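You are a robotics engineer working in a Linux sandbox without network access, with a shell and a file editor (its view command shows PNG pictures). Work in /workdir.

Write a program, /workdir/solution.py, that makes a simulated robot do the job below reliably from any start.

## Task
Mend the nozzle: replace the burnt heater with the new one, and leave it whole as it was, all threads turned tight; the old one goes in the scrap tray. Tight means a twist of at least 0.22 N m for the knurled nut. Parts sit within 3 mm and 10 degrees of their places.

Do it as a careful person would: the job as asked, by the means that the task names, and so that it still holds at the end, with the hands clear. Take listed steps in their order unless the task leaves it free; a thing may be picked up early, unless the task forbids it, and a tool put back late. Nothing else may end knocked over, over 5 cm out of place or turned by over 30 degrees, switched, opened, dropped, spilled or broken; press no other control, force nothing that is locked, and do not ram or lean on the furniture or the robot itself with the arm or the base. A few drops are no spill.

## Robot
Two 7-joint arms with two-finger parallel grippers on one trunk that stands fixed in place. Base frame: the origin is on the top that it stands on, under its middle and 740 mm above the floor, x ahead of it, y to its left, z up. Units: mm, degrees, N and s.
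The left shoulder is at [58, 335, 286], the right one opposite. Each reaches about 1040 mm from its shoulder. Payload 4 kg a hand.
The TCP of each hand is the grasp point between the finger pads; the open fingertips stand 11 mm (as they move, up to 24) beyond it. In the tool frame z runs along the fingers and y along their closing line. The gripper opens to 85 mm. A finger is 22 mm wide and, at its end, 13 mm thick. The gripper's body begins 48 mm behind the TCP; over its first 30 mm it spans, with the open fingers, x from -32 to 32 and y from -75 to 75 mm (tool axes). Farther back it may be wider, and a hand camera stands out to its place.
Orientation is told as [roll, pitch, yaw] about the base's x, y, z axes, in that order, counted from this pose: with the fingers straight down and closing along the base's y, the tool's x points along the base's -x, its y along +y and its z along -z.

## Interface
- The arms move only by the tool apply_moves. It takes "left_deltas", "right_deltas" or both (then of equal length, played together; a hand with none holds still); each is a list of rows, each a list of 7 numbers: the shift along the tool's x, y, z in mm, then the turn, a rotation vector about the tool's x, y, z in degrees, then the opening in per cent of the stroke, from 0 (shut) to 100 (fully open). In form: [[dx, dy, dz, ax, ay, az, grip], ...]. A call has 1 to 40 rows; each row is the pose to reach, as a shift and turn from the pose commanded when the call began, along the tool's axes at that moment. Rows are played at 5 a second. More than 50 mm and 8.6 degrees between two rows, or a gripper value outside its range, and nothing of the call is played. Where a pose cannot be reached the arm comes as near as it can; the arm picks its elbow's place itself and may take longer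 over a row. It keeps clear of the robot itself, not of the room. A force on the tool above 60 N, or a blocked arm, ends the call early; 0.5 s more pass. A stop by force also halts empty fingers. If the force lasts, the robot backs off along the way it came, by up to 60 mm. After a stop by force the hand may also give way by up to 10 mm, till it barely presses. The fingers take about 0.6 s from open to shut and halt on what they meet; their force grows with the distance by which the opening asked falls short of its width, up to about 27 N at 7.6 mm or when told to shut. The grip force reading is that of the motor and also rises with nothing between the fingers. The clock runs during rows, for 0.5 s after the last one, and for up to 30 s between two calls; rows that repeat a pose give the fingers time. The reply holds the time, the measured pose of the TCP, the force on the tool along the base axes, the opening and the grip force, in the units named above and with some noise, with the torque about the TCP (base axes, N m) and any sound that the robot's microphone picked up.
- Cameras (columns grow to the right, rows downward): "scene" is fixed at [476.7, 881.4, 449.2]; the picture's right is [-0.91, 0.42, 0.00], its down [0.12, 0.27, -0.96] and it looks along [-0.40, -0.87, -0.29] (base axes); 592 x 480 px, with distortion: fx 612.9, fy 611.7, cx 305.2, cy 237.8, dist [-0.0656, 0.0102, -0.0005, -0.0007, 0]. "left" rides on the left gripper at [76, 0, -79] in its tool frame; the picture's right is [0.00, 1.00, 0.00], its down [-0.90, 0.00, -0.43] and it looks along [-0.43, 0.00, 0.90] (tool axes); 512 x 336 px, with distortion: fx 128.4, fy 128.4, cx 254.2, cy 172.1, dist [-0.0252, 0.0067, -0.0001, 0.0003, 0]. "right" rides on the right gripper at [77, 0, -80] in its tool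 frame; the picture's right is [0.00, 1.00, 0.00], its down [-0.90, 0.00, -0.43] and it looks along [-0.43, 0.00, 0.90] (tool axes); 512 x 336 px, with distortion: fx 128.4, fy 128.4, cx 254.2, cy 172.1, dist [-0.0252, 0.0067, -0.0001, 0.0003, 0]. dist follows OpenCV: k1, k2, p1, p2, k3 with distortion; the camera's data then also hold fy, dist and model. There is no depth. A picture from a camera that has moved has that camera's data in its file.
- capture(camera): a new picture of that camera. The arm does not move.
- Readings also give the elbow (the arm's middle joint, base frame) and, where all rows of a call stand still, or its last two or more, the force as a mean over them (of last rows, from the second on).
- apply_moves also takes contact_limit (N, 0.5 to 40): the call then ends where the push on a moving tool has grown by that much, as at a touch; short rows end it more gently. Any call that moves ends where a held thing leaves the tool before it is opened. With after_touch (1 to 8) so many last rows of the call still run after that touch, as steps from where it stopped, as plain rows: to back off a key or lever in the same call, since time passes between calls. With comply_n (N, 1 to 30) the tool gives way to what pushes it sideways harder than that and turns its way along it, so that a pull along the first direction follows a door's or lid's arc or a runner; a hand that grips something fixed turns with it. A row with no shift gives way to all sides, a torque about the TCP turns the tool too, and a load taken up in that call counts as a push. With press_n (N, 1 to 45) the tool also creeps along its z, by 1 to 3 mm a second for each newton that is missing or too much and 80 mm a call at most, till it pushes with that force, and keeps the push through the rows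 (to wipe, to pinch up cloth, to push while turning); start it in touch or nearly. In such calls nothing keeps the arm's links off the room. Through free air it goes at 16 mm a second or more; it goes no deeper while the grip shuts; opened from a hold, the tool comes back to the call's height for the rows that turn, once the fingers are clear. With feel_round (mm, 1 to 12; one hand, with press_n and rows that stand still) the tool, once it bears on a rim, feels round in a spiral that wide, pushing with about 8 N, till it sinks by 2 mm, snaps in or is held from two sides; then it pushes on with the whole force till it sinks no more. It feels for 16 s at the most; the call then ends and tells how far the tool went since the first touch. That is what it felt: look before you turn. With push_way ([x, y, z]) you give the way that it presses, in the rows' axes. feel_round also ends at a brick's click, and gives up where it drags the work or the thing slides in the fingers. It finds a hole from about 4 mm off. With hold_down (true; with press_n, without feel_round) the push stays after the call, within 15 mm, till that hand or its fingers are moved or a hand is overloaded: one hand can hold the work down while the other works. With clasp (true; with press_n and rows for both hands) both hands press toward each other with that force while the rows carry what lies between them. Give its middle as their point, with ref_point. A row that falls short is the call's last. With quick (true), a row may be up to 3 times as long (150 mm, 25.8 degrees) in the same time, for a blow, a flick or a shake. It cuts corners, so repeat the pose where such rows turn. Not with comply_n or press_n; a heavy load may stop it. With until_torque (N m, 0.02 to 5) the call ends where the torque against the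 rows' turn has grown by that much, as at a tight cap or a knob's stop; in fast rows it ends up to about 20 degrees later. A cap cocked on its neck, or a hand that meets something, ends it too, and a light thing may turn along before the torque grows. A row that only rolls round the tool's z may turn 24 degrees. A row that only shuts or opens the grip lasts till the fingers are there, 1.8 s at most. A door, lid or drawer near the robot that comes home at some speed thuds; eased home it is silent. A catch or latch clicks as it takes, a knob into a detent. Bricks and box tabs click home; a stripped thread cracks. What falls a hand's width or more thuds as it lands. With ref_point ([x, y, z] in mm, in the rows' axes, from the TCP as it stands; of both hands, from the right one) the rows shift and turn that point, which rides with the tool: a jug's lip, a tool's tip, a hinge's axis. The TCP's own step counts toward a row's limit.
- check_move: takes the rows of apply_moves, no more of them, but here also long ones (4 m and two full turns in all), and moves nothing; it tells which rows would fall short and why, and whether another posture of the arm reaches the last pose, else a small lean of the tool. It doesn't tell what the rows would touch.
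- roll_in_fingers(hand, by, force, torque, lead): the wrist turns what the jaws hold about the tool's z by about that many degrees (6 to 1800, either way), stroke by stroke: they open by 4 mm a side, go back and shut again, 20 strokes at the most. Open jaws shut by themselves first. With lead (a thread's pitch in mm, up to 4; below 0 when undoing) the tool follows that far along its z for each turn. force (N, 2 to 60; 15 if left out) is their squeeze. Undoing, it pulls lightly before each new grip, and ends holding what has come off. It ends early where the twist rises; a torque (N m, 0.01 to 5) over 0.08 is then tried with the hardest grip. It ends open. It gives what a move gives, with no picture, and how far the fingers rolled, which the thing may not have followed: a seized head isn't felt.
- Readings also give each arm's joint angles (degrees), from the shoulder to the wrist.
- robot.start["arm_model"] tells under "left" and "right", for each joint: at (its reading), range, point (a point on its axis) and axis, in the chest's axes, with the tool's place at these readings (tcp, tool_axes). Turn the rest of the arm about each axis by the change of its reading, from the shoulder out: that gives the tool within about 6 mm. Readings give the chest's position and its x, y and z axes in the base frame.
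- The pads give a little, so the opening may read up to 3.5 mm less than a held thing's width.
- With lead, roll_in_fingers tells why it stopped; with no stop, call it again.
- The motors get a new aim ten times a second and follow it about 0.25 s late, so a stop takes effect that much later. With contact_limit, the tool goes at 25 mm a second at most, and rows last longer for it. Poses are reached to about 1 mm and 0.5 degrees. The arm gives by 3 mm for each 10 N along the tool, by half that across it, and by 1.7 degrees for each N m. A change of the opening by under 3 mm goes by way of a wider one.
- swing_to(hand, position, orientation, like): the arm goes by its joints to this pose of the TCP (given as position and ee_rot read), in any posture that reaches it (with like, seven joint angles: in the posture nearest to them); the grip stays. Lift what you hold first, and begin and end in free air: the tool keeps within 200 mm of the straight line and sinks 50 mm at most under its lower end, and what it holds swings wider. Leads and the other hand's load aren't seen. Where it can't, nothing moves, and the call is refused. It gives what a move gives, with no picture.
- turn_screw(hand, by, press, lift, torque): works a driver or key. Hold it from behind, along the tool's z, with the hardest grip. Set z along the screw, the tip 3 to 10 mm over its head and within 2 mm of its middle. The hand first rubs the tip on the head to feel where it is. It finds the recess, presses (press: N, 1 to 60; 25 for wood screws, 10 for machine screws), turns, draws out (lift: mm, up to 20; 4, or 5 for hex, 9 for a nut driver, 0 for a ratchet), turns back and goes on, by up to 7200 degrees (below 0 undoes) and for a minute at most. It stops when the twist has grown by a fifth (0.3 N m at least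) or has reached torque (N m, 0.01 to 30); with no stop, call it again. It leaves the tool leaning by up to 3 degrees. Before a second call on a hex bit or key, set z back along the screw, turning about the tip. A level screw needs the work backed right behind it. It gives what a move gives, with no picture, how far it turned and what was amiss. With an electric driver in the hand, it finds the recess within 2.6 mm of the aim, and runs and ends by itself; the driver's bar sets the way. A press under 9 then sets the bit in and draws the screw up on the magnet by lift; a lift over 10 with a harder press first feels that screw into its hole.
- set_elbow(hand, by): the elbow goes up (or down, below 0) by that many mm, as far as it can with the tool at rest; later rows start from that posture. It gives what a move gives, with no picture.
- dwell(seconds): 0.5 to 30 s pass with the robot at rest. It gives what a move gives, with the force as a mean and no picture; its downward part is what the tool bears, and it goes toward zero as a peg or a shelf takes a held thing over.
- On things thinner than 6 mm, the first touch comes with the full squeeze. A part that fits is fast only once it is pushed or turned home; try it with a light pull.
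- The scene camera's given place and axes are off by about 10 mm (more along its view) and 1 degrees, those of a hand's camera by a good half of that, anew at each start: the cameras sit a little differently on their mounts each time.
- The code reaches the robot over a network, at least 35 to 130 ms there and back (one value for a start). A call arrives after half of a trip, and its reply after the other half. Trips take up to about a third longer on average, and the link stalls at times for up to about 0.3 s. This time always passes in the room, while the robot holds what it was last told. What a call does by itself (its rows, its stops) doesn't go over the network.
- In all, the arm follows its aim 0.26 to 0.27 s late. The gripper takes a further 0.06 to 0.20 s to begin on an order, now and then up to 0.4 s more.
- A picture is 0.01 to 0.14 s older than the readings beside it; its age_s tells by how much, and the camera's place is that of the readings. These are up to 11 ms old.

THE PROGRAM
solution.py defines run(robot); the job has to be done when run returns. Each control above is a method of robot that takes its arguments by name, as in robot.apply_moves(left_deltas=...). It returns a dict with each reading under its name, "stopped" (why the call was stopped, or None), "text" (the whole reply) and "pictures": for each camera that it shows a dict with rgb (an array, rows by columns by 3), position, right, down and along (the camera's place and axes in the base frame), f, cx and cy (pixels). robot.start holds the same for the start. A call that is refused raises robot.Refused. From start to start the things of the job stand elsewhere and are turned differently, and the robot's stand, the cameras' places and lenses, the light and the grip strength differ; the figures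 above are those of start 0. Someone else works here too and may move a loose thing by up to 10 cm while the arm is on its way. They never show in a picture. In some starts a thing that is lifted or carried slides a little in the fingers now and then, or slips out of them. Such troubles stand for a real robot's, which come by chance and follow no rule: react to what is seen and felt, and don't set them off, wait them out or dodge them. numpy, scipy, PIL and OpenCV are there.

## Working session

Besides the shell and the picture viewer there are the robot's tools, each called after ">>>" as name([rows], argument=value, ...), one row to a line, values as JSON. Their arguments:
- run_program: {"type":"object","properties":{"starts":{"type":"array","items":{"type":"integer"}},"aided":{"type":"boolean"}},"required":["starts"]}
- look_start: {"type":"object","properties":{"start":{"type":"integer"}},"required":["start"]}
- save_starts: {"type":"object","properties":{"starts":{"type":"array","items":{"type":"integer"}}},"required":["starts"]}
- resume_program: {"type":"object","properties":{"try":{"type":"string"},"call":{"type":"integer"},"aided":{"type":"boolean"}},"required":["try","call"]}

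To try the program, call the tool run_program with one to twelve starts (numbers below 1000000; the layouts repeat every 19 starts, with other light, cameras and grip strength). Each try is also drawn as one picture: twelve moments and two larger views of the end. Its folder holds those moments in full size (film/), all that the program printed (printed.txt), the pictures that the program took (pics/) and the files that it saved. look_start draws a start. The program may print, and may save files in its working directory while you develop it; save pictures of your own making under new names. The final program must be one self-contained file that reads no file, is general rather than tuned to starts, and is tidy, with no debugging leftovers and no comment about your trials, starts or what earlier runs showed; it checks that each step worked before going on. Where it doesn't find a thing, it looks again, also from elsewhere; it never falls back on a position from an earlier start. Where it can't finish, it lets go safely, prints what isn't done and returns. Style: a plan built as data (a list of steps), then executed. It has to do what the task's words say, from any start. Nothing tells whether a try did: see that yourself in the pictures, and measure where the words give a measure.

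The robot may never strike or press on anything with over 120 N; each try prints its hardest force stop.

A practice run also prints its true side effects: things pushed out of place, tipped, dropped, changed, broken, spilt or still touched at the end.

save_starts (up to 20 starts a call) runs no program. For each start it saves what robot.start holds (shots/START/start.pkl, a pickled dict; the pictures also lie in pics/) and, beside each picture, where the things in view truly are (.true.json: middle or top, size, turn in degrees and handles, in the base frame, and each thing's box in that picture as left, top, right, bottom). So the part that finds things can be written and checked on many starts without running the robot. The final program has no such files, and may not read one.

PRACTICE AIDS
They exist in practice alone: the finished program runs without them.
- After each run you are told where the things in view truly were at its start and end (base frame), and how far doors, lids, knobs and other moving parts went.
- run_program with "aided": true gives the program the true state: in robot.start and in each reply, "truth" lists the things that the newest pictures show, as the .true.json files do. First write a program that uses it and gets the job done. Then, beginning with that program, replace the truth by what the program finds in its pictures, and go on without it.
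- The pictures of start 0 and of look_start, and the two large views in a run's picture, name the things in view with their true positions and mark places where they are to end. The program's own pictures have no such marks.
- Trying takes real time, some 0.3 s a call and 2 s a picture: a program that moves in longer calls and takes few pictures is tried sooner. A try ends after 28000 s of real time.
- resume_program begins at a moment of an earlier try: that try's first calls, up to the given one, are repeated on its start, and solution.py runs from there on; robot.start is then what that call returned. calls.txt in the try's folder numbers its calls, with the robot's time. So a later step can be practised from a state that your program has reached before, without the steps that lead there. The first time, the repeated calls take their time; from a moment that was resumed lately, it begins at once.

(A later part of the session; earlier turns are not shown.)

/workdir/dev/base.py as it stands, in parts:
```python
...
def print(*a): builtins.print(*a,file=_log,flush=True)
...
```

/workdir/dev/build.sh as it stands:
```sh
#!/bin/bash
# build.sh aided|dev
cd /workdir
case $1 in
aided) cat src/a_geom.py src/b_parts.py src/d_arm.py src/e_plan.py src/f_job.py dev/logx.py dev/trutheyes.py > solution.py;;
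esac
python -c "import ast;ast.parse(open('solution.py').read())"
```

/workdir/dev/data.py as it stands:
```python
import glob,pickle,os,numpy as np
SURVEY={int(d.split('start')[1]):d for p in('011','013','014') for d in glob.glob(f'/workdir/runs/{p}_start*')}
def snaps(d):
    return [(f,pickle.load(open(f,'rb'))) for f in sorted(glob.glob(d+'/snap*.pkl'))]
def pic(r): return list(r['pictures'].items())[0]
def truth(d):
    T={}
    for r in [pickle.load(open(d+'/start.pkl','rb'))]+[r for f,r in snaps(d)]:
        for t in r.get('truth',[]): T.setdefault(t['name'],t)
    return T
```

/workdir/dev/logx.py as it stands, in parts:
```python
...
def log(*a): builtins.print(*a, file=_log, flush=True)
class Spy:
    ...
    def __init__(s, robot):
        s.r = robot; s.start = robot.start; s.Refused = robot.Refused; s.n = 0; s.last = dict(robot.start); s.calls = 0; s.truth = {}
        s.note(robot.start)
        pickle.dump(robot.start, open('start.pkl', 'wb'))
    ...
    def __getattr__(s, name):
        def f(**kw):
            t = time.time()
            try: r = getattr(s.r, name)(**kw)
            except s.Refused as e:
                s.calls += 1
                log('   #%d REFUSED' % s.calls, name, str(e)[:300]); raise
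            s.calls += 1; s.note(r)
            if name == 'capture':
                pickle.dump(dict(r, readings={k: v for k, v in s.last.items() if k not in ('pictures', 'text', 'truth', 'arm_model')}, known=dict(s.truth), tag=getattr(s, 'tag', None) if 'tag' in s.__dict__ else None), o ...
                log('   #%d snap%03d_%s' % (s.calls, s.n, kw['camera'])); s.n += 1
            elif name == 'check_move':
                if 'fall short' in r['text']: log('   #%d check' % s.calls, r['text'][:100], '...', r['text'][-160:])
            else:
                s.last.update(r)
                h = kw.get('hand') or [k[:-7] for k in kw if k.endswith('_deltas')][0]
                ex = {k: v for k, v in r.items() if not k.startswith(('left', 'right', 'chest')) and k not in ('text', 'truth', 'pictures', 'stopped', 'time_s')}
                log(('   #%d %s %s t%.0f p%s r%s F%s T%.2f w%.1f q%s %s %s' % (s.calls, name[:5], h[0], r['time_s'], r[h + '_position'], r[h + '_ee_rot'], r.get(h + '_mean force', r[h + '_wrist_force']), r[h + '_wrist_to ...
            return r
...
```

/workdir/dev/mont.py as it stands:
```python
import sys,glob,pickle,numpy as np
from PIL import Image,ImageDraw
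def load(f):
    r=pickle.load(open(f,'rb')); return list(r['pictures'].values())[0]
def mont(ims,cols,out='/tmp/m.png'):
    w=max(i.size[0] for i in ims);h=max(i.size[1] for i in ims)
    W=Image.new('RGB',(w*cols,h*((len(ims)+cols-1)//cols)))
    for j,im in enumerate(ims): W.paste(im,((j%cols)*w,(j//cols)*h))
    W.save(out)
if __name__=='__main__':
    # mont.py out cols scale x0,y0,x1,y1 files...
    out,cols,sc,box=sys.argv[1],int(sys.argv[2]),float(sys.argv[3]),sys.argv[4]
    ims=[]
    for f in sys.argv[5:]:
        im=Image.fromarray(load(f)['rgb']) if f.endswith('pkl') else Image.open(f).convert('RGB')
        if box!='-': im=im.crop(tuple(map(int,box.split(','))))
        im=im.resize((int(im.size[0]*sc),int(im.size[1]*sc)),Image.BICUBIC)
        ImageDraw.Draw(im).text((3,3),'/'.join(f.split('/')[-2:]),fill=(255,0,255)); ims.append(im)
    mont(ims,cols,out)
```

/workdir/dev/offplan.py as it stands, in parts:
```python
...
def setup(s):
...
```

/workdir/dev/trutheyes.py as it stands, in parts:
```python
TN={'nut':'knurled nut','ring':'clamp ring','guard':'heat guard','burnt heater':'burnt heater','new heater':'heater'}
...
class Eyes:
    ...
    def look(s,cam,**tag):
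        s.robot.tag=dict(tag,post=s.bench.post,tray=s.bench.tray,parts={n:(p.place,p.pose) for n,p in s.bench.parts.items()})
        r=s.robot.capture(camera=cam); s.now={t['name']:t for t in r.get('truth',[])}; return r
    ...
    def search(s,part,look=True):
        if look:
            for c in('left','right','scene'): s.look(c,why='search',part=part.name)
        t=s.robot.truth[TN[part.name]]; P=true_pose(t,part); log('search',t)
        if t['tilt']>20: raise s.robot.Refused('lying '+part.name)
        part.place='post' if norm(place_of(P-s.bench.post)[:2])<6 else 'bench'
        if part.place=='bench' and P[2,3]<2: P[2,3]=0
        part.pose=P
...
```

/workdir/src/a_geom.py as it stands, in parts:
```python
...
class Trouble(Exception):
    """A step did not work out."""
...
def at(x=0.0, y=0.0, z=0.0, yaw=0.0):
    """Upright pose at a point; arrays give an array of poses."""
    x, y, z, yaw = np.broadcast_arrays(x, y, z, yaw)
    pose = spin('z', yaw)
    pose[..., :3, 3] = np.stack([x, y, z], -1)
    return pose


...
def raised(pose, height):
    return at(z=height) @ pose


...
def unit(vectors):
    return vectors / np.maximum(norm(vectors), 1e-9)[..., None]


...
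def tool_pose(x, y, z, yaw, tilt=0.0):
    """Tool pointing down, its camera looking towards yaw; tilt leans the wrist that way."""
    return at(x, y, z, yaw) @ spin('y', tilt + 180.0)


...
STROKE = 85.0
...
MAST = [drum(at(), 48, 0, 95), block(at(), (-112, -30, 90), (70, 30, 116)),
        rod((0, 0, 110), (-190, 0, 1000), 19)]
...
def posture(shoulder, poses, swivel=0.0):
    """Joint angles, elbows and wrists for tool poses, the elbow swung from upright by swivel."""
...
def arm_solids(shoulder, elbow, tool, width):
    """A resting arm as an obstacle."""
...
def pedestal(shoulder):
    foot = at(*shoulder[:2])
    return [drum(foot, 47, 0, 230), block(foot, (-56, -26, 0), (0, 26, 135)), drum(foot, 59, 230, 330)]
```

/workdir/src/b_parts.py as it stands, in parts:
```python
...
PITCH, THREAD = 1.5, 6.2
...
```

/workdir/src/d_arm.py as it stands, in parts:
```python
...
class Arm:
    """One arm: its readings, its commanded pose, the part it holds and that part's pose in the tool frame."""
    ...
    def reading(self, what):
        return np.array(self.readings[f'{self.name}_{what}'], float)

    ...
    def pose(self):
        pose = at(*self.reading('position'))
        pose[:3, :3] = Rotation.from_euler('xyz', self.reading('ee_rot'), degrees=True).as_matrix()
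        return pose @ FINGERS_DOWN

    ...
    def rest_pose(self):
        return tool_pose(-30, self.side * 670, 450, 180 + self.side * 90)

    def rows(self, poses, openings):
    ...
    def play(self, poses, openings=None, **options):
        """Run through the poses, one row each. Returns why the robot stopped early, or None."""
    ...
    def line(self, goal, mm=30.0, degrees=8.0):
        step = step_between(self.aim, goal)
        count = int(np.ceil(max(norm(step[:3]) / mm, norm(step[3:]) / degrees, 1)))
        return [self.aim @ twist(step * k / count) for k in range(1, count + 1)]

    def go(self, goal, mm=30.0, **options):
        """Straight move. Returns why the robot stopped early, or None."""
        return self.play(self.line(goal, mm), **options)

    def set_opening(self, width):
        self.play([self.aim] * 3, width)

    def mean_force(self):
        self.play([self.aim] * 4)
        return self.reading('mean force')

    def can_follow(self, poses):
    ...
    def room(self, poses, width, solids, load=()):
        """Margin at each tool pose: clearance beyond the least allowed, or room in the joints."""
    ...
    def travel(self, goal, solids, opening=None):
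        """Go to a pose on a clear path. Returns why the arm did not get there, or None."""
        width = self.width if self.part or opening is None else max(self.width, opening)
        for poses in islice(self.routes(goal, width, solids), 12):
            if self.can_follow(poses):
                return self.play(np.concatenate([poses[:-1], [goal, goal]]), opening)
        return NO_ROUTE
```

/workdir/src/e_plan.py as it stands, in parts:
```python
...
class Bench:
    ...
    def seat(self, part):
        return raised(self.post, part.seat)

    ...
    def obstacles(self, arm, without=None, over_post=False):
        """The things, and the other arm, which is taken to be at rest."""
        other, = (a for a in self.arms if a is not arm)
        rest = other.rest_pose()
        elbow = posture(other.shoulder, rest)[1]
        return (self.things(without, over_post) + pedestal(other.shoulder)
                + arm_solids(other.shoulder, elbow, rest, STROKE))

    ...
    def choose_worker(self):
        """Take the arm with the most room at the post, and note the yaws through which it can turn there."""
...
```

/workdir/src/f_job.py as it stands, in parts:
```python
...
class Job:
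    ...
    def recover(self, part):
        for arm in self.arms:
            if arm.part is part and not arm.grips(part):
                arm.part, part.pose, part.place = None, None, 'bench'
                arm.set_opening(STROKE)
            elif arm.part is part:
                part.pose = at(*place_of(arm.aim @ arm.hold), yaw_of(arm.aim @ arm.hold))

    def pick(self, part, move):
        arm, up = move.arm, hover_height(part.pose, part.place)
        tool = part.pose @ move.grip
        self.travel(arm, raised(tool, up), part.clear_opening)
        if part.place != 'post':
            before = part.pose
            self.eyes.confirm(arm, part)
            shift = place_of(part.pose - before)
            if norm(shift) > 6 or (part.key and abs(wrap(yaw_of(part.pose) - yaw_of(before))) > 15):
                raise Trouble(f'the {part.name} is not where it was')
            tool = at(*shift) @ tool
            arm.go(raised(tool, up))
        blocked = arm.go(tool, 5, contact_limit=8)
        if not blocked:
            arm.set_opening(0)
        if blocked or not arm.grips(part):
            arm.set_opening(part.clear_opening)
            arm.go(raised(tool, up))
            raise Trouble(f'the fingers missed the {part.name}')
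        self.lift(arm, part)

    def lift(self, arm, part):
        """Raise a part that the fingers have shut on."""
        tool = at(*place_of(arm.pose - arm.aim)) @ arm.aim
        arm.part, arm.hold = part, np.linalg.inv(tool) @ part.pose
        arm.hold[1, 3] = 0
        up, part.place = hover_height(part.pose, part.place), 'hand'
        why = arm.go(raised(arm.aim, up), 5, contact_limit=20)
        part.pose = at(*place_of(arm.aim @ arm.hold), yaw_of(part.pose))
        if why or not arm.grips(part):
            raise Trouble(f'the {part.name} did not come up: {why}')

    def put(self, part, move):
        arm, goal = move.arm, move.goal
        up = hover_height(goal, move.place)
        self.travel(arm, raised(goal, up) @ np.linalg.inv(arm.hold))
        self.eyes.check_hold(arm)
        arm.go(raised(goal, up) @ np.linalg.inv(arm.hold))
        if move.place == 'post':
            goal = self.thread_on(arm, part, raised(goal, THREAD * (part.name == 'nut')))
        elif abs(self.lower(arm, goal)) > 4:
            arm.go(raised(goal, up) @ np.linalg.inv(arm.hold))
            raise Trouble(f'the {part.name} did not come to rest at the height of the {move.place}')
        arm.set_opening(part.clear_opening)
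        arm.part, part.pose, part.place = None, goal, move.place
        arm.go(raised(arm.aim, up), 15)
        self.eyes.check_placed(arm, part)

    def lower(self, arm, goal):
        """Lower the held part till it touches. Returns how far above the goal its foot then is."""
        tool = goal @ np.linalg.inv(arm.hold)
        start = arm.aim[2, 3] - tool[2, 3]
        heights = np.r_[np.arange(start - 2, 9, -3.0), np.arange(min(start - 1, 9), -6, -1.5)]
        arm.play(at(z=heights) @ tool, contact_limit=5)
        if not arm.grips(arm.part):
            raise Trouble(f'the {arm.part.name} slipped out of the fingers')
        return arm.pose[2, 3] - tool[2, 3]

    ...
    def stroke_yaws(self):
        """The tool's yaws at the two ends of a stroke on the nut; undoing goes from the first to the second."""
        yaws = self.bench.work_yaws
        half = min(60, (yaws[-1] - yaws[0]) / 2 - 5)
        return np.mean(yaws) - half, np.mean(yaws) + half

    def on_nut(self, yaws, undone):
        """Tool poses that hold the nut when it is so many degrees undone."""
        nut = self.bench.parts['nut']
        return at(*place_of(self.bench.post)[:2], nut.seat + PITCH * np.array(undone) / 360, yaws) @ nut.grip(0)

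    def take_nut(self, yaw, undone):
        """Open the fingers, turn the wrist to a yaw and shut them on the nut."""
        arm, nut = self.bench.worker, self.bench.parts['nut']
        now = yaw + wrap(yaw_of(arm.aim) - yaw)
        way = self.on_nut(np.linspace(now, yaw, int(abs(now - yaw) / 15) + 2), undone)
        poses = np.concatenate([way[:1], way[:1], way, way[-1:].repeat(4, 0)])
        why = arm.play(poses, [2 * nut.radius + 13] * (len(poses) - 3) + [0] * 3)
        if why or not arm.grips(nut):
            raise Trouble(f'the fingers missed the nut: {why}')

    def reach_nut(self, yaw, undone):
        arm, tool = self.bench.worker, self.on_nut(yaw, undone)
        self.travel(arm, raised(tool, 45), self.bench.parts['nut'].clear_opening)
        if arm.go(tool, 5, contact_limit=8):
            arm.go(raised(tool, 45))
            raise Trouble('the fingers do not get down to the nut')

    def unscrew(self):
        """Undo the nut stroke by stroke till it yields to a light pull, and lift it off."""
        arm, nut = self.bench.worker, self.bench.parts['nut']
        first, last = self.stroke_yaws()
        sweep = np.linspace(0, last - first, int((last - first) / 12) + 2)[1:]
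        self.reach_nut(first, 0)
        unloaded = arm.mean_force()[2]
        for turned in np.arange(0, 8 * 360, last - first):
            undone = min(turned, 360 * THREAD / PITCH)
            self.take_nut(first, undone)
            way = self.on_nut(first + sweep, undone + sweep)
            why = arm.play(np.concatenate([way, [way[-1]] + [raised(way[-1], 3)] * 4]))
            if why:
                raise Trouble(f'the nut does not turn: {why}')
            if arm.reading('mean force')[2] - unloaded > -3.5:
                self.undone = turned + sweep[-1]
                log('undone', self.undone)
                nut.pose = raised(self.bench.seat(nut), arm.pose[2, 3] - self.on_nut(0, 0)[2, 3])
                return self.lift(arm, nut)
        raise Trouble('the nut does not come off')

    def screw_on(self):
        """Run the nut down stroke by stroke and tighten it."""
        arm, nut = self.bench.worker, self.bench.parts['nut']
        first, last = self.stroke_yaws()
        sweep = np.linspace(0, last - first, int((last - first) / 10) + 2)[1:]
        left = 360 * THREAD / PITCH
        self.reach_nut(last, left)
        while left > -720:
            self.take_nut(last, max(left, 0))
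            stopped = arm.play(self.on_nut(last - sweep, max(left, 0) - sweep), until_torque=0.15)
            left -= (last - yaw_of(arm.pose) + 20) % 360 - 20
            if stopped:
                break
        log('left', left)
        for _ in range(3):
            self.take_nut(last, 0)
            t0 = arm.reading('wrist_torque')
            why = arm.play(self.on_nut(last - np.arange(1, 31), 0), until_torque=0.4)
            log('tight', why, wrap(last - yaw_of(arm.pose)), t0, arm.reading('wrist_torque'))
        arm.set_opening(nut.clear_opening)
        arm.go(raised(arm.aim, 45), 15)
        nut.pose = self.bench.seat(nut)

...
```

View /tmp/m.png

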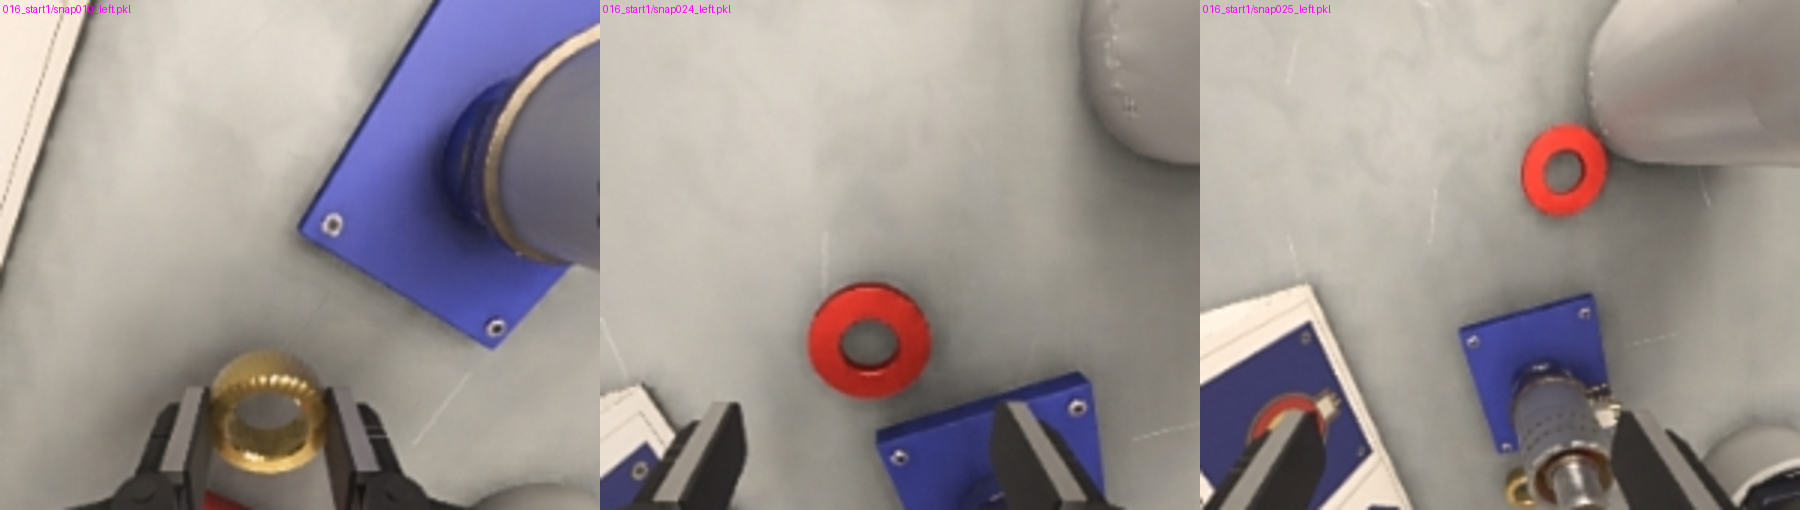

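```bash
cd /workdir && ls -l --time-style=full-iso runs/016_start1 | grep snap | awk '{printf "%s %s | ", substr($7,1,8),substr($9,5,3)}'; echo; grep capture runs/016_start1/calls.txt | awk '{printf "%s ",$2}'; echo; uptime; ps aux --sort=-%cpu | head -5 | cut -c1-150
```

```text
10:15:41 000 | 10:15:46 001 | 10:15:55 002 | 10:15:59 003 | 10:16:04 004 | 10:16:05 005 | 10:16:16 006 | 10:16:20 007 | 10:16:25 008 | 10:16:28 009 | 10:19:22 010 | 10:19:36 011 | 10:19:58 012 | 10:20:10 013 | 10:20:38 014 | 10:20:52 015 | 10:21:20 016 | 10:21:34 017 | 10:21:41 018 | 10:21:58 019 | 10:22:18 020 | 10:22:21 021 | 10:22:38 022 | 10:23:01 023 | 10:23:04 024 | 10:23:21 025 | 10:23:22 026 | 10:23:23 027 | 
9.8 14.2 24.2 27.9 32.7 32.9 46.0 49.3 52.6 56.0 178.9 188.5 202.6 212.4 231.2 240.7 263.3 272.9 279.2 291.3 306.3 308.9 320.0 335.1 337.9 350.0 350.1 350.3 
 10:24:23 up  1:48,  0 users,  load average: 0.00, 0.07, 0.14
USER       PID %CPU %MEM    VSZ   RSS TTY      STAT START   TIME COMMAND
root      2576  0.2  0.0      0     0 ?        I    10:13   0:01 [kdamond.0]
root         1  0.2  0.2  62376 11524 ?        S<Ll 08:35   0:13 /process_api --firecracker-init --addr 0.0.0.0:2024 --max-ws-buffer-size 32768 --bloc
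root      1593  0.0  0.0      0     0 ?        I    09:32   0:00 [kworker/1:1-virtio_vsock]
```

```bash
cd /workdir && python - <<'EOF'
s=open('/workdir/src/f_job.py').read()
def rep(a,b):
    global s
    assert s.count(a)==1,(a,s.count(a)); s=s.replace(a,b)
rep('''            tool = at(*shift) @ tool
            arm.go(raised(tool, up))
        blocked = arm.go(tool, 5, contact_limit=8)
''','''            tool = at(*shift) @ tool
        blocked = arm.play(at(z=np.r_[np.arange(up, 0, -5), 0]) @ tool, contact_limit=8)
''')
rep('''            arm.set_opening(part.clear_opening)
            arm.go(raised(tool, up))
            raise''','''            arm.let_go(part.clear_opening, raised(tool, up))
            raise''')
rep("why = arm.go(raised(arm.aim, up), 5, contact_limit=20)","why = arm.go(raised(arm.aim, up), 10)")
rep('''        arm.go(raised(goal, up) @ np.linalg.inv(arm.hold))
        if move.place == 'post':''','''        arm.go(raised(goal, up if move.place == 'post' else 22) @ np.linalg.inv(arm.hold), 12)
        if move.place == 'post':''')
rep('''        arm.set_opening(part.clear_opening)
        arm.part, part.pose, part.place = None, goal, move.place
        arm.go(raised(arm.aim, up), 15)
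''','''        part.pose, part.place = goal, move.place
        arm.let_go(part.clear_opening, raised(arm.aim, up))
''')
rep("np.arange(start - 2, 9, -3.0), np.arange(min(start - 1, 9), -6, -1.5)","np.arange(start - 2, 8, -4.0), np.arange(min(start - 1, 8), -6, -2.0)")
rep("half = min(60,","half = min(90,")
rep("int(abs(now - yaw) / 15) + 2","int(abs(now - yaw) / 20) + 2")
rep("np.concatenate([way[:1], way[:1], way, way[-1:].repeat(4, 0)])","np.concatenate([way[:1], way, way[-1:].repeat(4, 0)])")
a=s.index("        sweep = np.linspace(0, last - first, int((last - first) / 12)"); b=s.index("        raise Trouble('the nut does not come off')")
s=s[:a]+'''        sweep = np.linspace(0, last - first, int((last - first) / 18) + 2)[1:]
        self.reach_nut(first, 0)
        for turned in np.arange(0, 8 * 360, last - first):
            undone = min(turned, 360 * THREAD / PITCH)
            self.take_nut(first, undone)
            why = arm.play(self.on_nut(first + sweep, undone + sweep))
            if why:
                raise Trouble(f'the nut does not turn: {why}')
            if turned + sweep[-1] > 3 * 360 and not arm.go(raised(arm.aim, 8), 2, contact_limit=5):
                self.undone = turned + sweep[-1]
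                log('undone', self.undone)
                nut.pose = raised(self.bench.seat(nut), arm.pose[2, 3] - self.on_nut(0, 0)[2, 3])
                return self.lift(arm, nut)
'''+s[b:]
rep("int((last - first) / 10) + 2","int((last - first) / 15) + 2")
rep('''        arm.set_opening(nut.clear_opening)
        arm.go(raised(arm.aim, 45), 15)
''','''        arm.let_go(nut.clear_opening, raised(arm.aim, 45))
''')
rep('''                arm.part, part.pose, part.place = None, None, 'bench'
                arm.set_opening(STROKE)
''','''                part.pose, part.place = None, 'bench'
                arm.let_go(part.clear_opening, arm.aim)
''')
open('/workdir/src/f_job.py','w').write(s)
s=open('/workdir/src/d_arm.py').read()
rep('''    def mean_force(self):
        self.play([self.aim] * 4)
        return self.reading('mean force')
''','''    def let_go(self, width, retreat):
        self.part = None
        self.play([self.aim] * 3 + self.line(retreat, 15), width)
''')
open('/workdir/src/d_arm.py','w').write(s)
s=open('/workdir/dev/trutheyes.py').read()
rep('''        if t['tilt']>20: raise s.robot.Refused('lying '+part.name)
''','''        if t['tilt']>20 and (part.key or t['tilt']<170):
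            a=s.bench.worker
            for z,yw in ((300,0),(200,60),(130,-50),(130,40)):
                g=tool_pose(*t['centre'][:2],z,np.mean(s.bench.work_yaws)+yw)
                if a.room(g,85,s.bench.obstacles(a))>5 and not a.travel(g,s.bench.obstacles(a)): s.look(a.name,why='lying',part=part.name); log(s.robot.truth[TN[part.name]])
            raise s.robot.Refused('lying '+part.name)
''')
open('/workdir/dev/trutheyes.py','w').write(s)
s=open('/workdir/dev/logx.py').read()
rep("k not in ('text', 'truth', 'pictures', 'stopped', 'time_s')}","k not in ('text', 'truth', 'pictures', 'stopped', 'time_s') and not k.startswith('stopped')}")
rep("s.n = 0;","s.n = 0; s.t0 = time.time();")
rep("'   #%d %s %s t%.0f p%s","'   #%d %s %s t%.0f/%.0f p%s")
rep("h[0], r['time_s'],","h[0], r['time_s'], time.time() - s.t0,")
rep(".replace('stopped in row', 'STOP')",".replace('stopped in row', 'STOP').replace('; the commanded pose is now the measured one', '').replace(' (left hand)', '').replace(' (right hand)', '')")
open('/workdir/dev/logx.py','w').write(s)
EOF
dev/build.sh aided
```

```text
(no output)
```

>>> run_program(starts=[2,8,16], aided=true)

```text
start 2: the program ran to its end; ended at 47 s after 29 calls; force stops 0; side effects: none; picture: runs/017_start2/film.png
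truly, at the start (base frame, mm): heater middle [55.0, -498.0, 25.0], turned -82.0 degrees; heat guard middle [170.0, -250.0, 80.0], turned -90.0 degrees; clamp ring middle [170.0, -250.0, 115.0], turned -90.0 degrees; knurled nut middle [170.0, -250.0, 126.0], turned -90.0 degrees; burnt heater middle [158.0, -250.0, 75.0], turned -90.0 degrees; scrap tray top [150.0, 30.0, 4.0], turned -93.0 degrees; leaflet middle [387.0, -261.0, 133.0], turned -89.0 degrees; resin remover can middle [595.0, 130.0, 91.0], turned -78.0 degrees; scrap tray middle [150.0, 30.0, 15.0], turned -93.0 degrees
truly, at the end (base frame, mm): heater middle [55.0, -498.0, 25.0], turned -82.0 degrees; heat guard middle [170.0, -250.0, 80.0], turned -90.0 degrees; clamp ring middle [170.0, -250.0, 115.0], turned -90.0 degrees; knurled nut middle [170.0, -250.0, 126.0], turned -90.0 degrees; burnt heater middle [158.0, -250.0, 75.0], turned -90.0 degrees; scrap tray top [150.0, 30.0, 4.0], turned -93.0 degrees; leaflet middle [387.0, -261.0, 133.0], turned -89.0 degrees; scrap tray middle [150.0, 30.0, 15.0], turned -93.0 degrees
Stopped: the left arm did not get there: there is no clear way. Not done: measure the nozzle; unscrew the nut; set the nut aside; set the clamp ring aside; set the heat guard aside; put the burnt heater in the scrap tray; fit the new heater; refit the heat guard; refit the clamp ring; set the nut on its thread; screw the nut tight; take the hands away.

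start 8: the program ran to its end; ended at 50 s after 32 calls; force stops 0; side effects: none; picture: runs/017_start8/film.png
truly, at the start (base frame, mm): heater middle [106.0, 26.0, 25.0], turned -134.0 degrees; heat guard middle [170.0, 250.0, 80.0], turned -90.0 degrees; clamp ring middle [170.0, 250.0, 115.0], turned -90.0 degrees; knurled nut middle [170.0, 250.0, 126.0], turned -90.0 degrees; burnt heater middle [158.0, 250.0, 75.0], turned -90.0 degrees; scrap tray top [150.0, 530.0, 4.0], turned -93.0 degrees; leaflet middle [494.0, 342.0, 133.0], turned -74.0 degrees; resin remover can middle [595.0, 630.0, 91.0], turned -78.0 degrees; scrap tray middle [150.0, 530.0, 15.0], turned -93.0 degrees
truly, at the end (base frame, mm): heater middle [106.0, 26.0, 25.0], turned -134.0 degrees; heat guard middle [170.0, 250.0, 80.0], turned -90.0 degrees; clamp ring middle [170.0, 250.0, 115.0], turned -90.0 degrees; knurled nut middle [170.0, 250.0, 126.0], turned -90.0 degrees; burnt heater middle [158.0, 250.0, 75.0], turned -90.0 degrees; scrap tray top [150.0, 530.0, 4.0], turned -93.0 degrees; scrap tray middle [150.0, 530.0, 15.0], turned -93.0 degrees; leaflet middle [494.0, 342.0, 133.0], turned -74.0 degrees
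Stopped: the right arm did not get there: there is no clear way. Not done: measure the nozzle; unscrew the nut; set the nut aside; set the clamp ring aside; set the heat guard aside; put the burnt heater in the scrap tray; fit the new heater; refit the heat guard; refit the clamp ring; set the nut on its thread; screw the nut tight; take the hands away.

start 16: the program crashed; ended at 32 s after 13 calls; force stops 0; side effects: none; picture: runs/017_start16/film.png
truly, at the start (base frame, mm): heater middle [173.0, 166.0, 25.0], turned -7.0 degrees; heat guard middle [30.0, 100.0, 80.0], turned 90.0 degrees; clamp ring middle [30.0, 100.0, 115.0], turned 90.0 degrees; knurled nut middle [30.0, 100.0, 126.0], turned 90.0 degrees; burnt heater middle [42.0, 100.0, 75.0], turned 90.0 degrees; scrap tray top [50.0, -180.0, 4.0], turned 87.0 degrees
truly, at the end (base frame, mm): heater middle [173.0, 166.0, 25.0], turned -7.0 degrees; heat guard middle [30.0, 100.0, 80.0], turned 90.0 degrees; clamp ring middle [30.0, 100.0, 115.0], turned 90.0 degrees; knurled nut middle [30.0, 100.0, 126.0], turned 90.0 degrees; burnt heater middle [42.0, 100.0, 75.0], turned 90.0 degrees; scrap tray top [50.0, -180.0, 4.0], turned 87.0 degrees
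Traceback (most recent call last):
  File "solution.py", line 978, in run
    _run(Spy(robot))
    ~~~~^^^^^^^^^^^^
  File "solution.py", line 890, in run
    step(job, *arguments)
    ~~~~^^^^^^^^^^^^^^^^^
  File "solution.py", line 674, in find_fixtures
    self.eyes.find_fixtures()
    ~~~~~~~~~~~~~~~~~~~~~~~^^
  File "solution.py", line 946, in find_fixtures
    t=T['leaflet']; B.leaflet=at(*t['centre'][:2],0,t['yaw'])@at(0,-96.5,0)
      ~^^^^^^^^^^^
KeyError: 'leaflet'
```

```bash
cd /workdir; for d in runs/017_*; do echo $d; grep -v '^   #\|^==' $d/log.txt | cut -c1-200; tail -1 $d/log.txt | cut -c1-40; done
```

```text
runs/017_start16
== find the nozzle, the tray and the lea
runs/017_start2
search {'name': 'heater', 'centre': [55.0, -498.0, 25.0], 'size': [41.0, 64.0, 50.0], 'yaw': -82.0, 'tilt': 0, 'foot_top_z': [0.0, 50.0]}
   #29 check left hand would fall short:
runs/017_start8
search {'name': 'heater', 'centre': [106.0, 26.0, 25.0], 'size': [41.0, 64.0, 50.0], 'yaw': -134.0, 'tilt': 0, 'foot_top_z': [0.0, 50.0]}
   #32 check right hand would fall short
```

```bash
cd /workdir && tail -14 runs/017_start2/log.txt | cut -c1-330;  tail -16 runs/017_start8/log.txt | cut -c1-330 | head -7; python dev/mont.py /tmp/m.png 3 1 - runs/017_start16/snap*.pkl runs/017_start16/pics/000*.png
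```

```text
   #16 apply l t46/53 p[169.6 -250.5 214.1] r[0.0 0.0 100.2] F[-0.3 -0.9 -1.0] T-0.01 w85.3 q[60 51 -49 59 36 83 -20]  
   #17 snap006_left
   #18 check left hand would fall short: row 3, 4 (row 3: the arm would meet the other arm; short by 4.0 mm and 4 ... hort by 4.0 mm and 4.0 degrees; no clear posture reaches the last pose from here; it does with the tool turned by [-15.0, 1.0, 0.0] degrees about the base axes)
   #19 check left hand would fall short: row 3, 4 (row 3: the arm would meet the other arm; short by 4.0 mm and 4 ... hort by 4.0 mm and 4.0 degrees; no clear posture reaches the last pose from here; it does with the tool turned by [-15.0, 1.0, 0.0] degrees about the base axes)
   #20 check left hand would fall short: row 3, 4 (row 3: the arm would meet the other arm; short by 4.0 mm and 4 ... hort by 4.0 mm and 4.0 degrees; no clear posture reaches the last pose from here; it does with the tool turned by [-15.0, 1.0, 0.0] degrees about the base axes)
   #21 check left hand would fall short: row 3, 4 (row 3: the arm would meet the other arm; short by 4.0 mm and 4 ... hort by 4.0 mm and 4.0 degrees; no clear posture reaches the last pose from here; it does with the tool turned by [-15.0, 1.0, 0.0] degrees about the base axes)
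   #22 check left hand would fall short: row 3, 4 (row 3: the arm would meet the other arm; short by 4.0 mm and 4 ... hort by 4.0 mm and 4.0 degrees; no clear posture reaches the last pose from here; it does with the tool turned by [-15.0, 1.0, 0.0] degrees about the base axes)
   #23 check left hand would fall short: row 3, 4 (row 3: the arm would meet the other arm; short by 4.0 mm and 4 ... hort by 4.0 mm and 4.0 degrees; no clear posture reaches the last pose from here; it does with the tool turned by [-15.0, 1.0, 0.0] degrees about the base axes)
   #24 check left hand would fall short: row 3, 4 (row 3: the arm would meet the other arm; short by 4.0 mm and 4 ... hort by 4.0 mm and 4.0 degrees; no clear posture reaches the last pose from here; it does with the tool turned by [-15.0, 1.0, 0.0] degrees about the base axes)
   #25 check left hand would fall short: row 3, 4 (row 3: the arm would meet the other arm; short by 4.0 mm and 4 ... hort by 4.0 mm and 4.0 degrees; no clear posture reaches the last pose from here; it does with the tool turned by [-15.0, 1.0, 0.0] degrees about the base axes)
   #26 check left hand would fall short: row 3, 4 (row 3: the arm would meet the other arm; short by 4.0 mm and 4 ... hort by 4.0 mm and 4.0 degrees; no clear posture reaches the last pose from here; it does with the tool turned by [-15.0, 1.0, 0.0] degrees about the base axes)
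   #27 check left hand would fall short: row 3, 4 (row 3: the arm would meet the other arm; short by 4.0 mm and 4 ... hort by 4.0 mm and 4.0 degrees; no clear posture reaches the last pose from here; it does with the tool turned by [-15.0, 1.0, 0.0] degrees about the base axes)
   #28 check left hand would fall short: row 3, 4 (row 3: the arm would meet the other arm; short by 4.0 mm and 4 ... hort by 4.0 mm and 4.0 degrees; no clear posture reaches the last pose from here; it does with the tool turned by [-15.0, 1.0, 0.0] degrees about the base axes)
   #29 check left hand would fall short: row 3, 4 (row 3: the arm would meet the other arm; short by 4.0 mm and 4 ... hort by 4.0 mm and 4.0 degrees; no clear posture reaches the last pose from here; it does with the tool turned by [-15.0, 1.0, 0.0] degrees about the base axes)
   #16 apply r t47/52 p[171.1 250.4 215.5] r[0.1 0.1 170.1] F[0.4 0.0 0.1] T-0.04 w85.1 q[65 47 -34 60 24 80 -104]  
   #17 snap006_right
   #19 apply r t49/54 p[169.9 250.8 184.9] r[0.1 0.1 -159.9] F[-0.3 0.8 -0.8] T0.00 w85.1 q[62 50 -40 63 30 77 -78]  
   #20 snap007_right
   #21 check right hand would fall short: row 4, 5 (row 4: the arm would meet the other arm; short by 4.0 mm and  ... hort by 4.0 mm and 4.0 degrees; no clear posture reaches the last pose from here; it does with the tool turned by [10.0, 11.0, 0.0] degrees about the base axes)
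   #22 check right hand would fall short: row 6, 7, 8 (row 6: the arm would meet the other arm; short by 0.0 mm a ... hort by 0.0 mm and 6.0 degrees; no clear posture reaches the last pose from here; it does with the tool turned by [10.0, 11.0, 0.0] degrees about the base axes)
   #23 check right hand would fall short: row 4, 5 (row 4: the arm would meet the other arm; short by 4.0 mm and  ... hort by 4.0 mm and 4.0 degrees; no clear posture reaches the last pose from here; it does with the tool turned by [10.0, 11.0, 0.0] degrees about the base axes)
```

View /tmp/m.png

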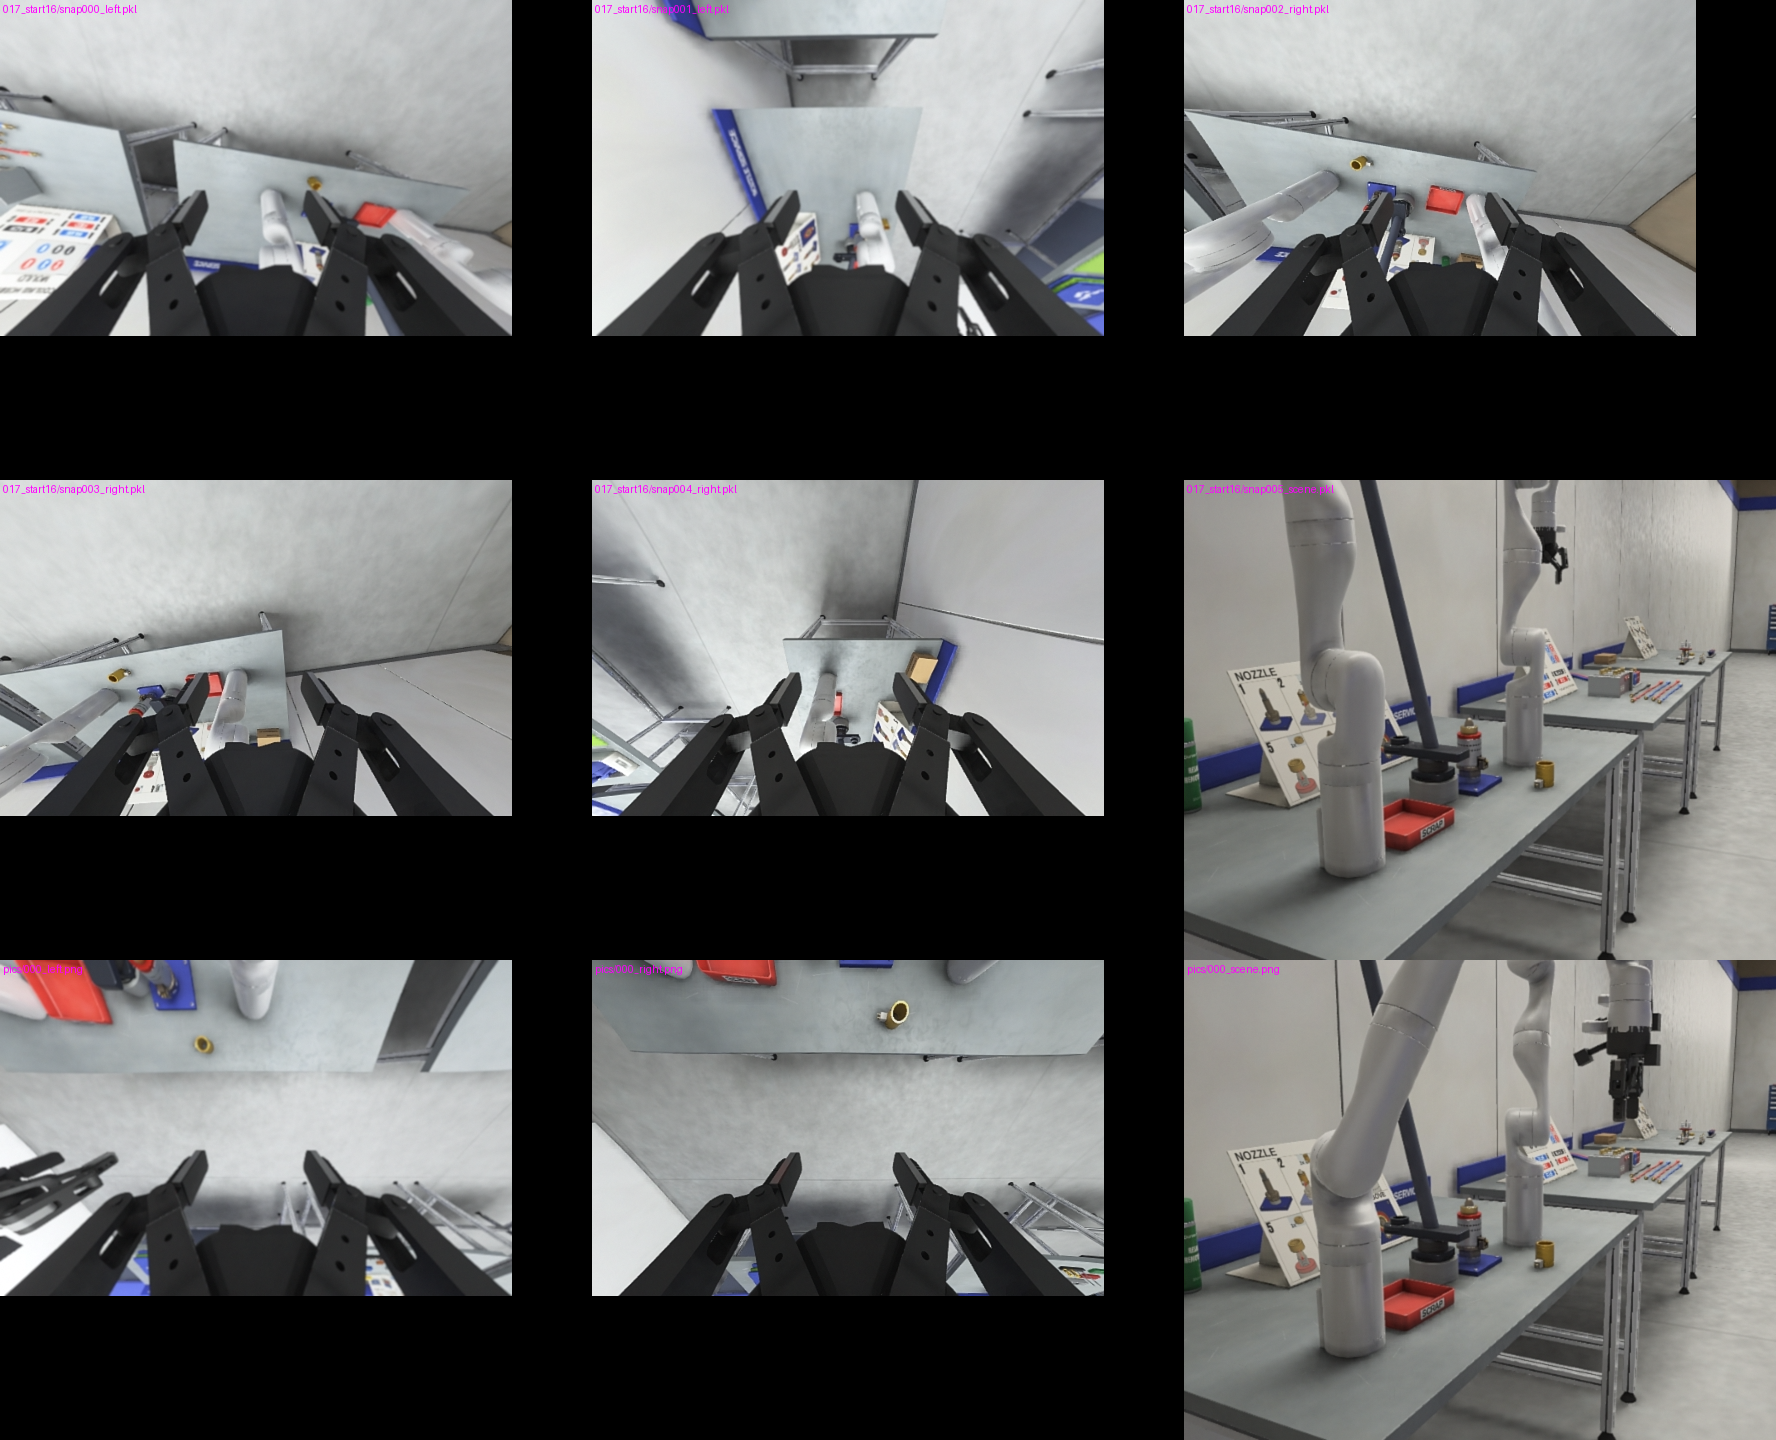

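```bash
cd /workdir && cat > /tmp/a.py <<'EOF'
import sys; sys.argv=sys.argv[:1]; __name__='x'
exec(open('/workdir/dev/offplan.py').read())
B=setup(2); B.choose_worker(); a=B.worker
Y=np.arange(80,280,10.); print('      ',Y)
for w in (85,74,59,50):
  for z in (109,144,185,215): print(w,z,a.room(tool_pose(170,-250,z,Y),w,B.obstacles(a,over_post=True)))
EOF
python /tmp/a.py
```

```text
       [ 80.  90. 100. 110. 120. 130. 140. 150. 160. 170. 180. 190. 200. 210. 220. 230. 240. 250. 260. 270.]
85 109 [  1.   7.  15.  15.  12.  12.  14.  20.  27.  26.  20.  15.  12.  10.  10.  11.  14.   1. -19. -39.]
85 144 [  1.   7.  15.  15.  12.  12.  14.  18.  23.  22.  15.  10.   6.   3.   3.   5.   9.   1. -19. -39.]
85 185 [  9.  14.  10.   4.   0.   0.   3.   8.  16.  22.  15.  10.   6.   3.   3.   5.   9.   1. -19. -39.]
85 215 [ 14.  17.   9.   3.   0.  -0.   2.   8.  15.  22.  15.  10.   6.   3.   3.   5.   9.   1. -19. -39.]
74 109 [  1.   7.  15.  19.  16.  16.  18.  23.  29.  26.  20.  15.  12.  10.  10.  11.  14.   1. -19. -39.]
74 144 [  1.   7.  15.  15.  13.  13.  15.  18.  23.  22.  15.  10.   6.   3.   3.   5.   9.   1. -19. -39.]
74 185 [  9.  14.  12.   7.   4.   4.   6.  11.  17.  22.  15.  10.   6.   3.   3.   5.   9.   1. -19. -39.]
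74 215 [ 14.  18.  12.   7.   4.   4.   6.  11.  17.  22.  15.  10.   6.   3.   3.   5.   9.   1. -19. -39.]
59 109 [  1.   7.  15.  19.  16.  16.  18.  23.  29.  26.  20.  15.  12.  10.  10.  11.  14.   1. -19. -39.]
59 144 [  1.   7.  15.  15.  13.  13.  15.  18.  23.  22.  15.  10.   6.   3.   3.   5.   9.   1. -19. -39.]
59 185 [  9.  14.  12.   7.   4.   4.   6.  11.  17.  22.  15.  10.   6.   3.   3.   5.   9.   1. -19. -39.]
59 215 [ 14.  18.  12.   7.   4.   4.   6.  11.  17.  22.  15.  10.   6.   3.   3.   5.   9.   1. -19. -39.]
50 109 [  1.   7.  15.  19.  16.  16.  18.  23.  29.  26.  20.  15.  12.  10.  10.  11.  14.   1. -19. -39.]
50 144 [  1.   7.  15.  15.  13.  13.  15.  18.  23.  22.  15.  10.   6.   3.   3.   5.   9.   1. -19. -39.]
50 185 [  9.  14.  12.   7.   4.   4.   6.  11.  17.  22.  15.  10.   6.   3.   3.   5.   9.   1. -19. -39.]
50 215 [ 14.  18.  12.   7.   4.   4.   6.  11.  17.  22.  15.  10.   6.   3.   3.   5.   9.   1. -19. -39.]
```

```bash
cd /workdir && cat > dev/e10.py <<'EOF'
import re
def run(robot):
    rd=dict(robot.start); a=Arm(robot,'left',rd); out=[]
    t0=time.time()
    def probe(target,frm,z,yaw,tilt,w):
        d=unit(np.array(frm,float)); 
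        rs=np.arange(200,60,-4.)
        poses=[tool_pose(*(target+d*260),max(z,200),yaw,tilt),tool_pose(*(target+d*220),z,yaw,tilt)]+[tool_pose(*(target+d*r),z,yaw,tilt) for r in rs]
        txt=robot.check_move(**a.rows(poses,w))['text']
        out.append((target,d,z,yaw,tilt,w,np.array(poses),txt))
    for w in (85,59):
        for z in (25,109,144,185,225):
            for yaw in range(0,360,30): probe(np.array([60,-330.]),(110,80),z,yaw+6,0,w)
    for z in (25,60,120):
        for yaw in range(0,360,30): probe(np.array([0,0.]),(1,-1),z,yaw,0,63)
    for tilt,yaw in ((30,36),(45,36),(-30,216),(45,70),(60,36)):
        for z in (22,55,110): probe(np.array([60,-330.]),(110,80),z,yaw,tilt,74)
    pickle.dump(out,open('probe.pkl','wb')); print(time.time()-t0)
EOF
cat src/a_geom.py src/d_arm.py dev/logx.py dev/e10.py > solution.py; sed -i 's/robot.start\[.arm_model.\]\[name\]\[.point.\]\[0\]/(58, 335, 0)/' solution.py
```

```text
(no output)
```

>>> resume_program(try="017_start2", call=16)

```text
start 2: the program ran to its end; ended at 57 s after 171 calls; force stops 0; side effects: none; picture: runs/018_start2/film.png
truly, at the start (base frame, mm): heater middle [55.0, -498.0, 25.0], turned -82.0 degrees; heat guard middle [170.0, -250.0, 80.0], turned -90.0 degrees; clamp ring middle [170.0, -250.0, 115.0], turned -90.0 degrees; knurled nut middle [170.0, -250.0, 126.0], turned -90.0 degrees; burnt heater middle [158.0, -250.0, 75.0], turned -90.0 degrees; scrap tray top [150.0, 30.0, 4.0], turned -93.0 degrees; leaflet middle [387.0, -261.0, 133.0], turned -89.0 degrees; resin remover can middle [595.0, 130.0, 91.0], turned -78.0 degrees; scrap tray middle [150.0, 30.0, 15.0], turned -93.0 degrees
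truly, at the end (base frame, mm): heater middle [55.0, -498.0, 25.0], turned -82.0 degrees; heat guard middle [170.0, -250.0, 80.0], turned -90.0 degrees; clamp ring middle [170.0, -250.0, 115.0], turned -90.0 degrees; knurled nut middle [170.0, -250.0, 126.0], turned -90.0 degrees; burnt heater middle [158.0, -250.0, 75.0], turned -90.0 degrees; scrap tray top [150.0, 30.0, 4.0], turned -93.0 degrees; leaflet middle [387.0, -261.0, 133.0], turned -89.0 degrees; scrap tray middle [150.0, 30.0, 15.0], turned -93.0 degrees
226.20864248275757
```

```bash
cd /workdir && cat > /tmp/a.py <<'EOF'
import sys,re; sys.argv=sys.argv[:1]; __name__='x'
exec(open('/workdir/dev/offplan.py').read())
B=setup(2); B.choose_worker(); a=B.worker; o=B.arms[1]
out=pickle.load(open('/workdir/runs/018_start2/probe.pkl','rb'))
print(out[0][-1][:400])
sol=MAST+pedestal(o.shoulder)+arm_solids(o.shoulder,posture(o.shoulder,o.rest_pose())[1],o.rest_pose(),85)
last=None
for t,d,z,yaw,tilt,w,poses,txt in out:
    m=re.search(r'\(row (\d+): ([^;]*)',txt)
    key=(tuple(t),z,w,tilt)
    if key!=last: print(); print(key[0][0],'z',z,'w',w,'t',tilt,end=': '); last=key
    if not m: print(' ok',end=''); continue
    k=int(m.group(1))-1; mar=a.room(poses,w,sol)
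    print(' %d:%d/%.0f%s'%(yaw,200-4*(k-2),mar[k],'' if 'other arm' in m.group(2) else '*' if 'meet' in m.group(2) else '!'),end='')
print(set(re.search(r'\(row (\d+): ([^;]*)',o[-1]).group(2) for o in out if 'row' in o[-1] and 'short' in o[-1]))
EOF
python /tmp/a.py
```

```text
left hand would fall short: row 19, 20, 21, 22, 23, 24, 25, 26, 27, 28, 29, 30, 31, 32, 33, 34, 35, 36, 37 (row 19: the arm would meet the robot's body; short by 4.0 mm and 0.0 degrees; no clear posture reaches the last pose from here)

60.0 z 25 w 85 t 0:  6:136/7* 36:148/-3* 66:136/7* 96:120/9* 126:132/7* 156:112/2* 186:104/-7 216:108/-13 246:108/-3 276:116/-54 306:132/-9* 336:116/5*
60.0 z 109 w 85 t 0:  6:136/-5 36:148/-3 66:140/-1 96:124/1 126:132/7* 156:112/2 186:108/-3 216:108/-13* 246:108/-3 276:112/-55 306:132/-9* 336:120/-3
60.0 z 144 w 85 t 0:  6:140/-1 36:152/-11 66:140/-1 96:128/5 126:132/7* 156:116/5 186:112/-11 216:108/-25 246:112/-11 276:116/-54 306:132/-9* 336:120/-3
60.0 z 185 w 85 t 0:  6:132/-7 36:156/-7 66:140/-1 96:124/1 126:132/-4 156:116/-6 186:112/-11 216:112/-21 246:112/-11 276:116/-54 306:132/-9 336:112/-9
60.0 z 225 w 85 t 0:  6:112/-23 36:144/-19 66:132/-8 96:108/-14 126:136/-1 156:120/-3 186:104/-19 216:108/-25 246:112/-11 276:108/-55 306:136/-9 336:120/-3
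60.0 z 25 w 59 t 0:  6:136/7* 36:148/-3* 66:136/7* 96:120/9* 126:132/12* 156:112/3* 186:104/-7 216:108/-13 246:108/-3 276:116/-54 306:132/-9* 336:116/6*
60.0 z 109 w 59 t 0:  6:136/-5 36:148/-3 66:140/-1 96:124/1 126:132/12* 156:112/3 186:108/-3 216:108/-13* 246:108/-3 276:112/-55 306:132/-9* 336:120/-3
60.0 z 144 w 59 t 0:  6:140/-1 36:152/-11 66:140/-1 96:128/5 126:132/10* 156:116/7 186:112/-11 216:108/-25 246:112/-11 276:116/-54 306:132/-9* 336:120/-3
60.0 z 185 w 59 t 0:  6:132/-7 36:156/-7 66:140/-1 96:124/3 126:132/-0 156:116/-5 186:112/-11 216:112/-21 246:112/-11 276:116/-54 306:132/-9 336:112/-9
60.0 z 225 w 59 t 0:  6:112/-23 36:144/-19 66:132/-8 96:108/-13 126:136/4 156:120/-1 186:104/-19 216:108/-25 246:112/-11 276:108/-55 306:136/-9 336:120/-1
0.0 z 25 w 63 t 0:  0:88/-20* 30:104/-20* 60:104/-14* 90:84/-19* 120:68/-25* 150:68/-25* 180:84/-20* 210:104/-20* 240:104/-14* 270:84/-60* 300:208/-27 330:208/33
0.0 z 60 w 63 t 0:  0:84/-23* 30:100/-19* 60:100/-12* 90:80/-10* ok ok 180:84/-23* 210:100/-19* 240:100/-12* 270:84/-60* 300:208/-27 330:208/33
0.0 z 120 w 63 t 0:  0:68/-15* 30:68/-15* 60:80/-5* ok ok ok ok 210:68/-15* 240:80/-5* ok 300:208/-27 330:208/33
60.0 z 22 w 74 t 30:  36:84/-11*
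60.0 z 55 w 74 t 30:  36:84/-11*
60.0 z 110 w 74 t 30:  36:88/-19
60.0 z 22 w 74 t 45:  ok
60.0 z 55 w 74 t 45:  ok
60.0 z 110 w 74 t 45:  ok
60.0 z 22 w 74 t -30:  ok
60.0 z 55 w 74 t -30:  ok
60.0 z 110 w 74 t -30:  ok
60.0 z 22 w 74 t 45:  70:68/-8*
60.0 z 55 w 74 t 45:  70:80/2*
60.0 z 110 w 74 t 45:  70:80/2*
60.0 z 22 w 74 t 60:  ok
60.0 z 55 w 74 t 60:  ok
60.0 z 110 w 74 t 60:  ok{"the arm would meet the robot's body", 'the arm would meet the other arm'}
```

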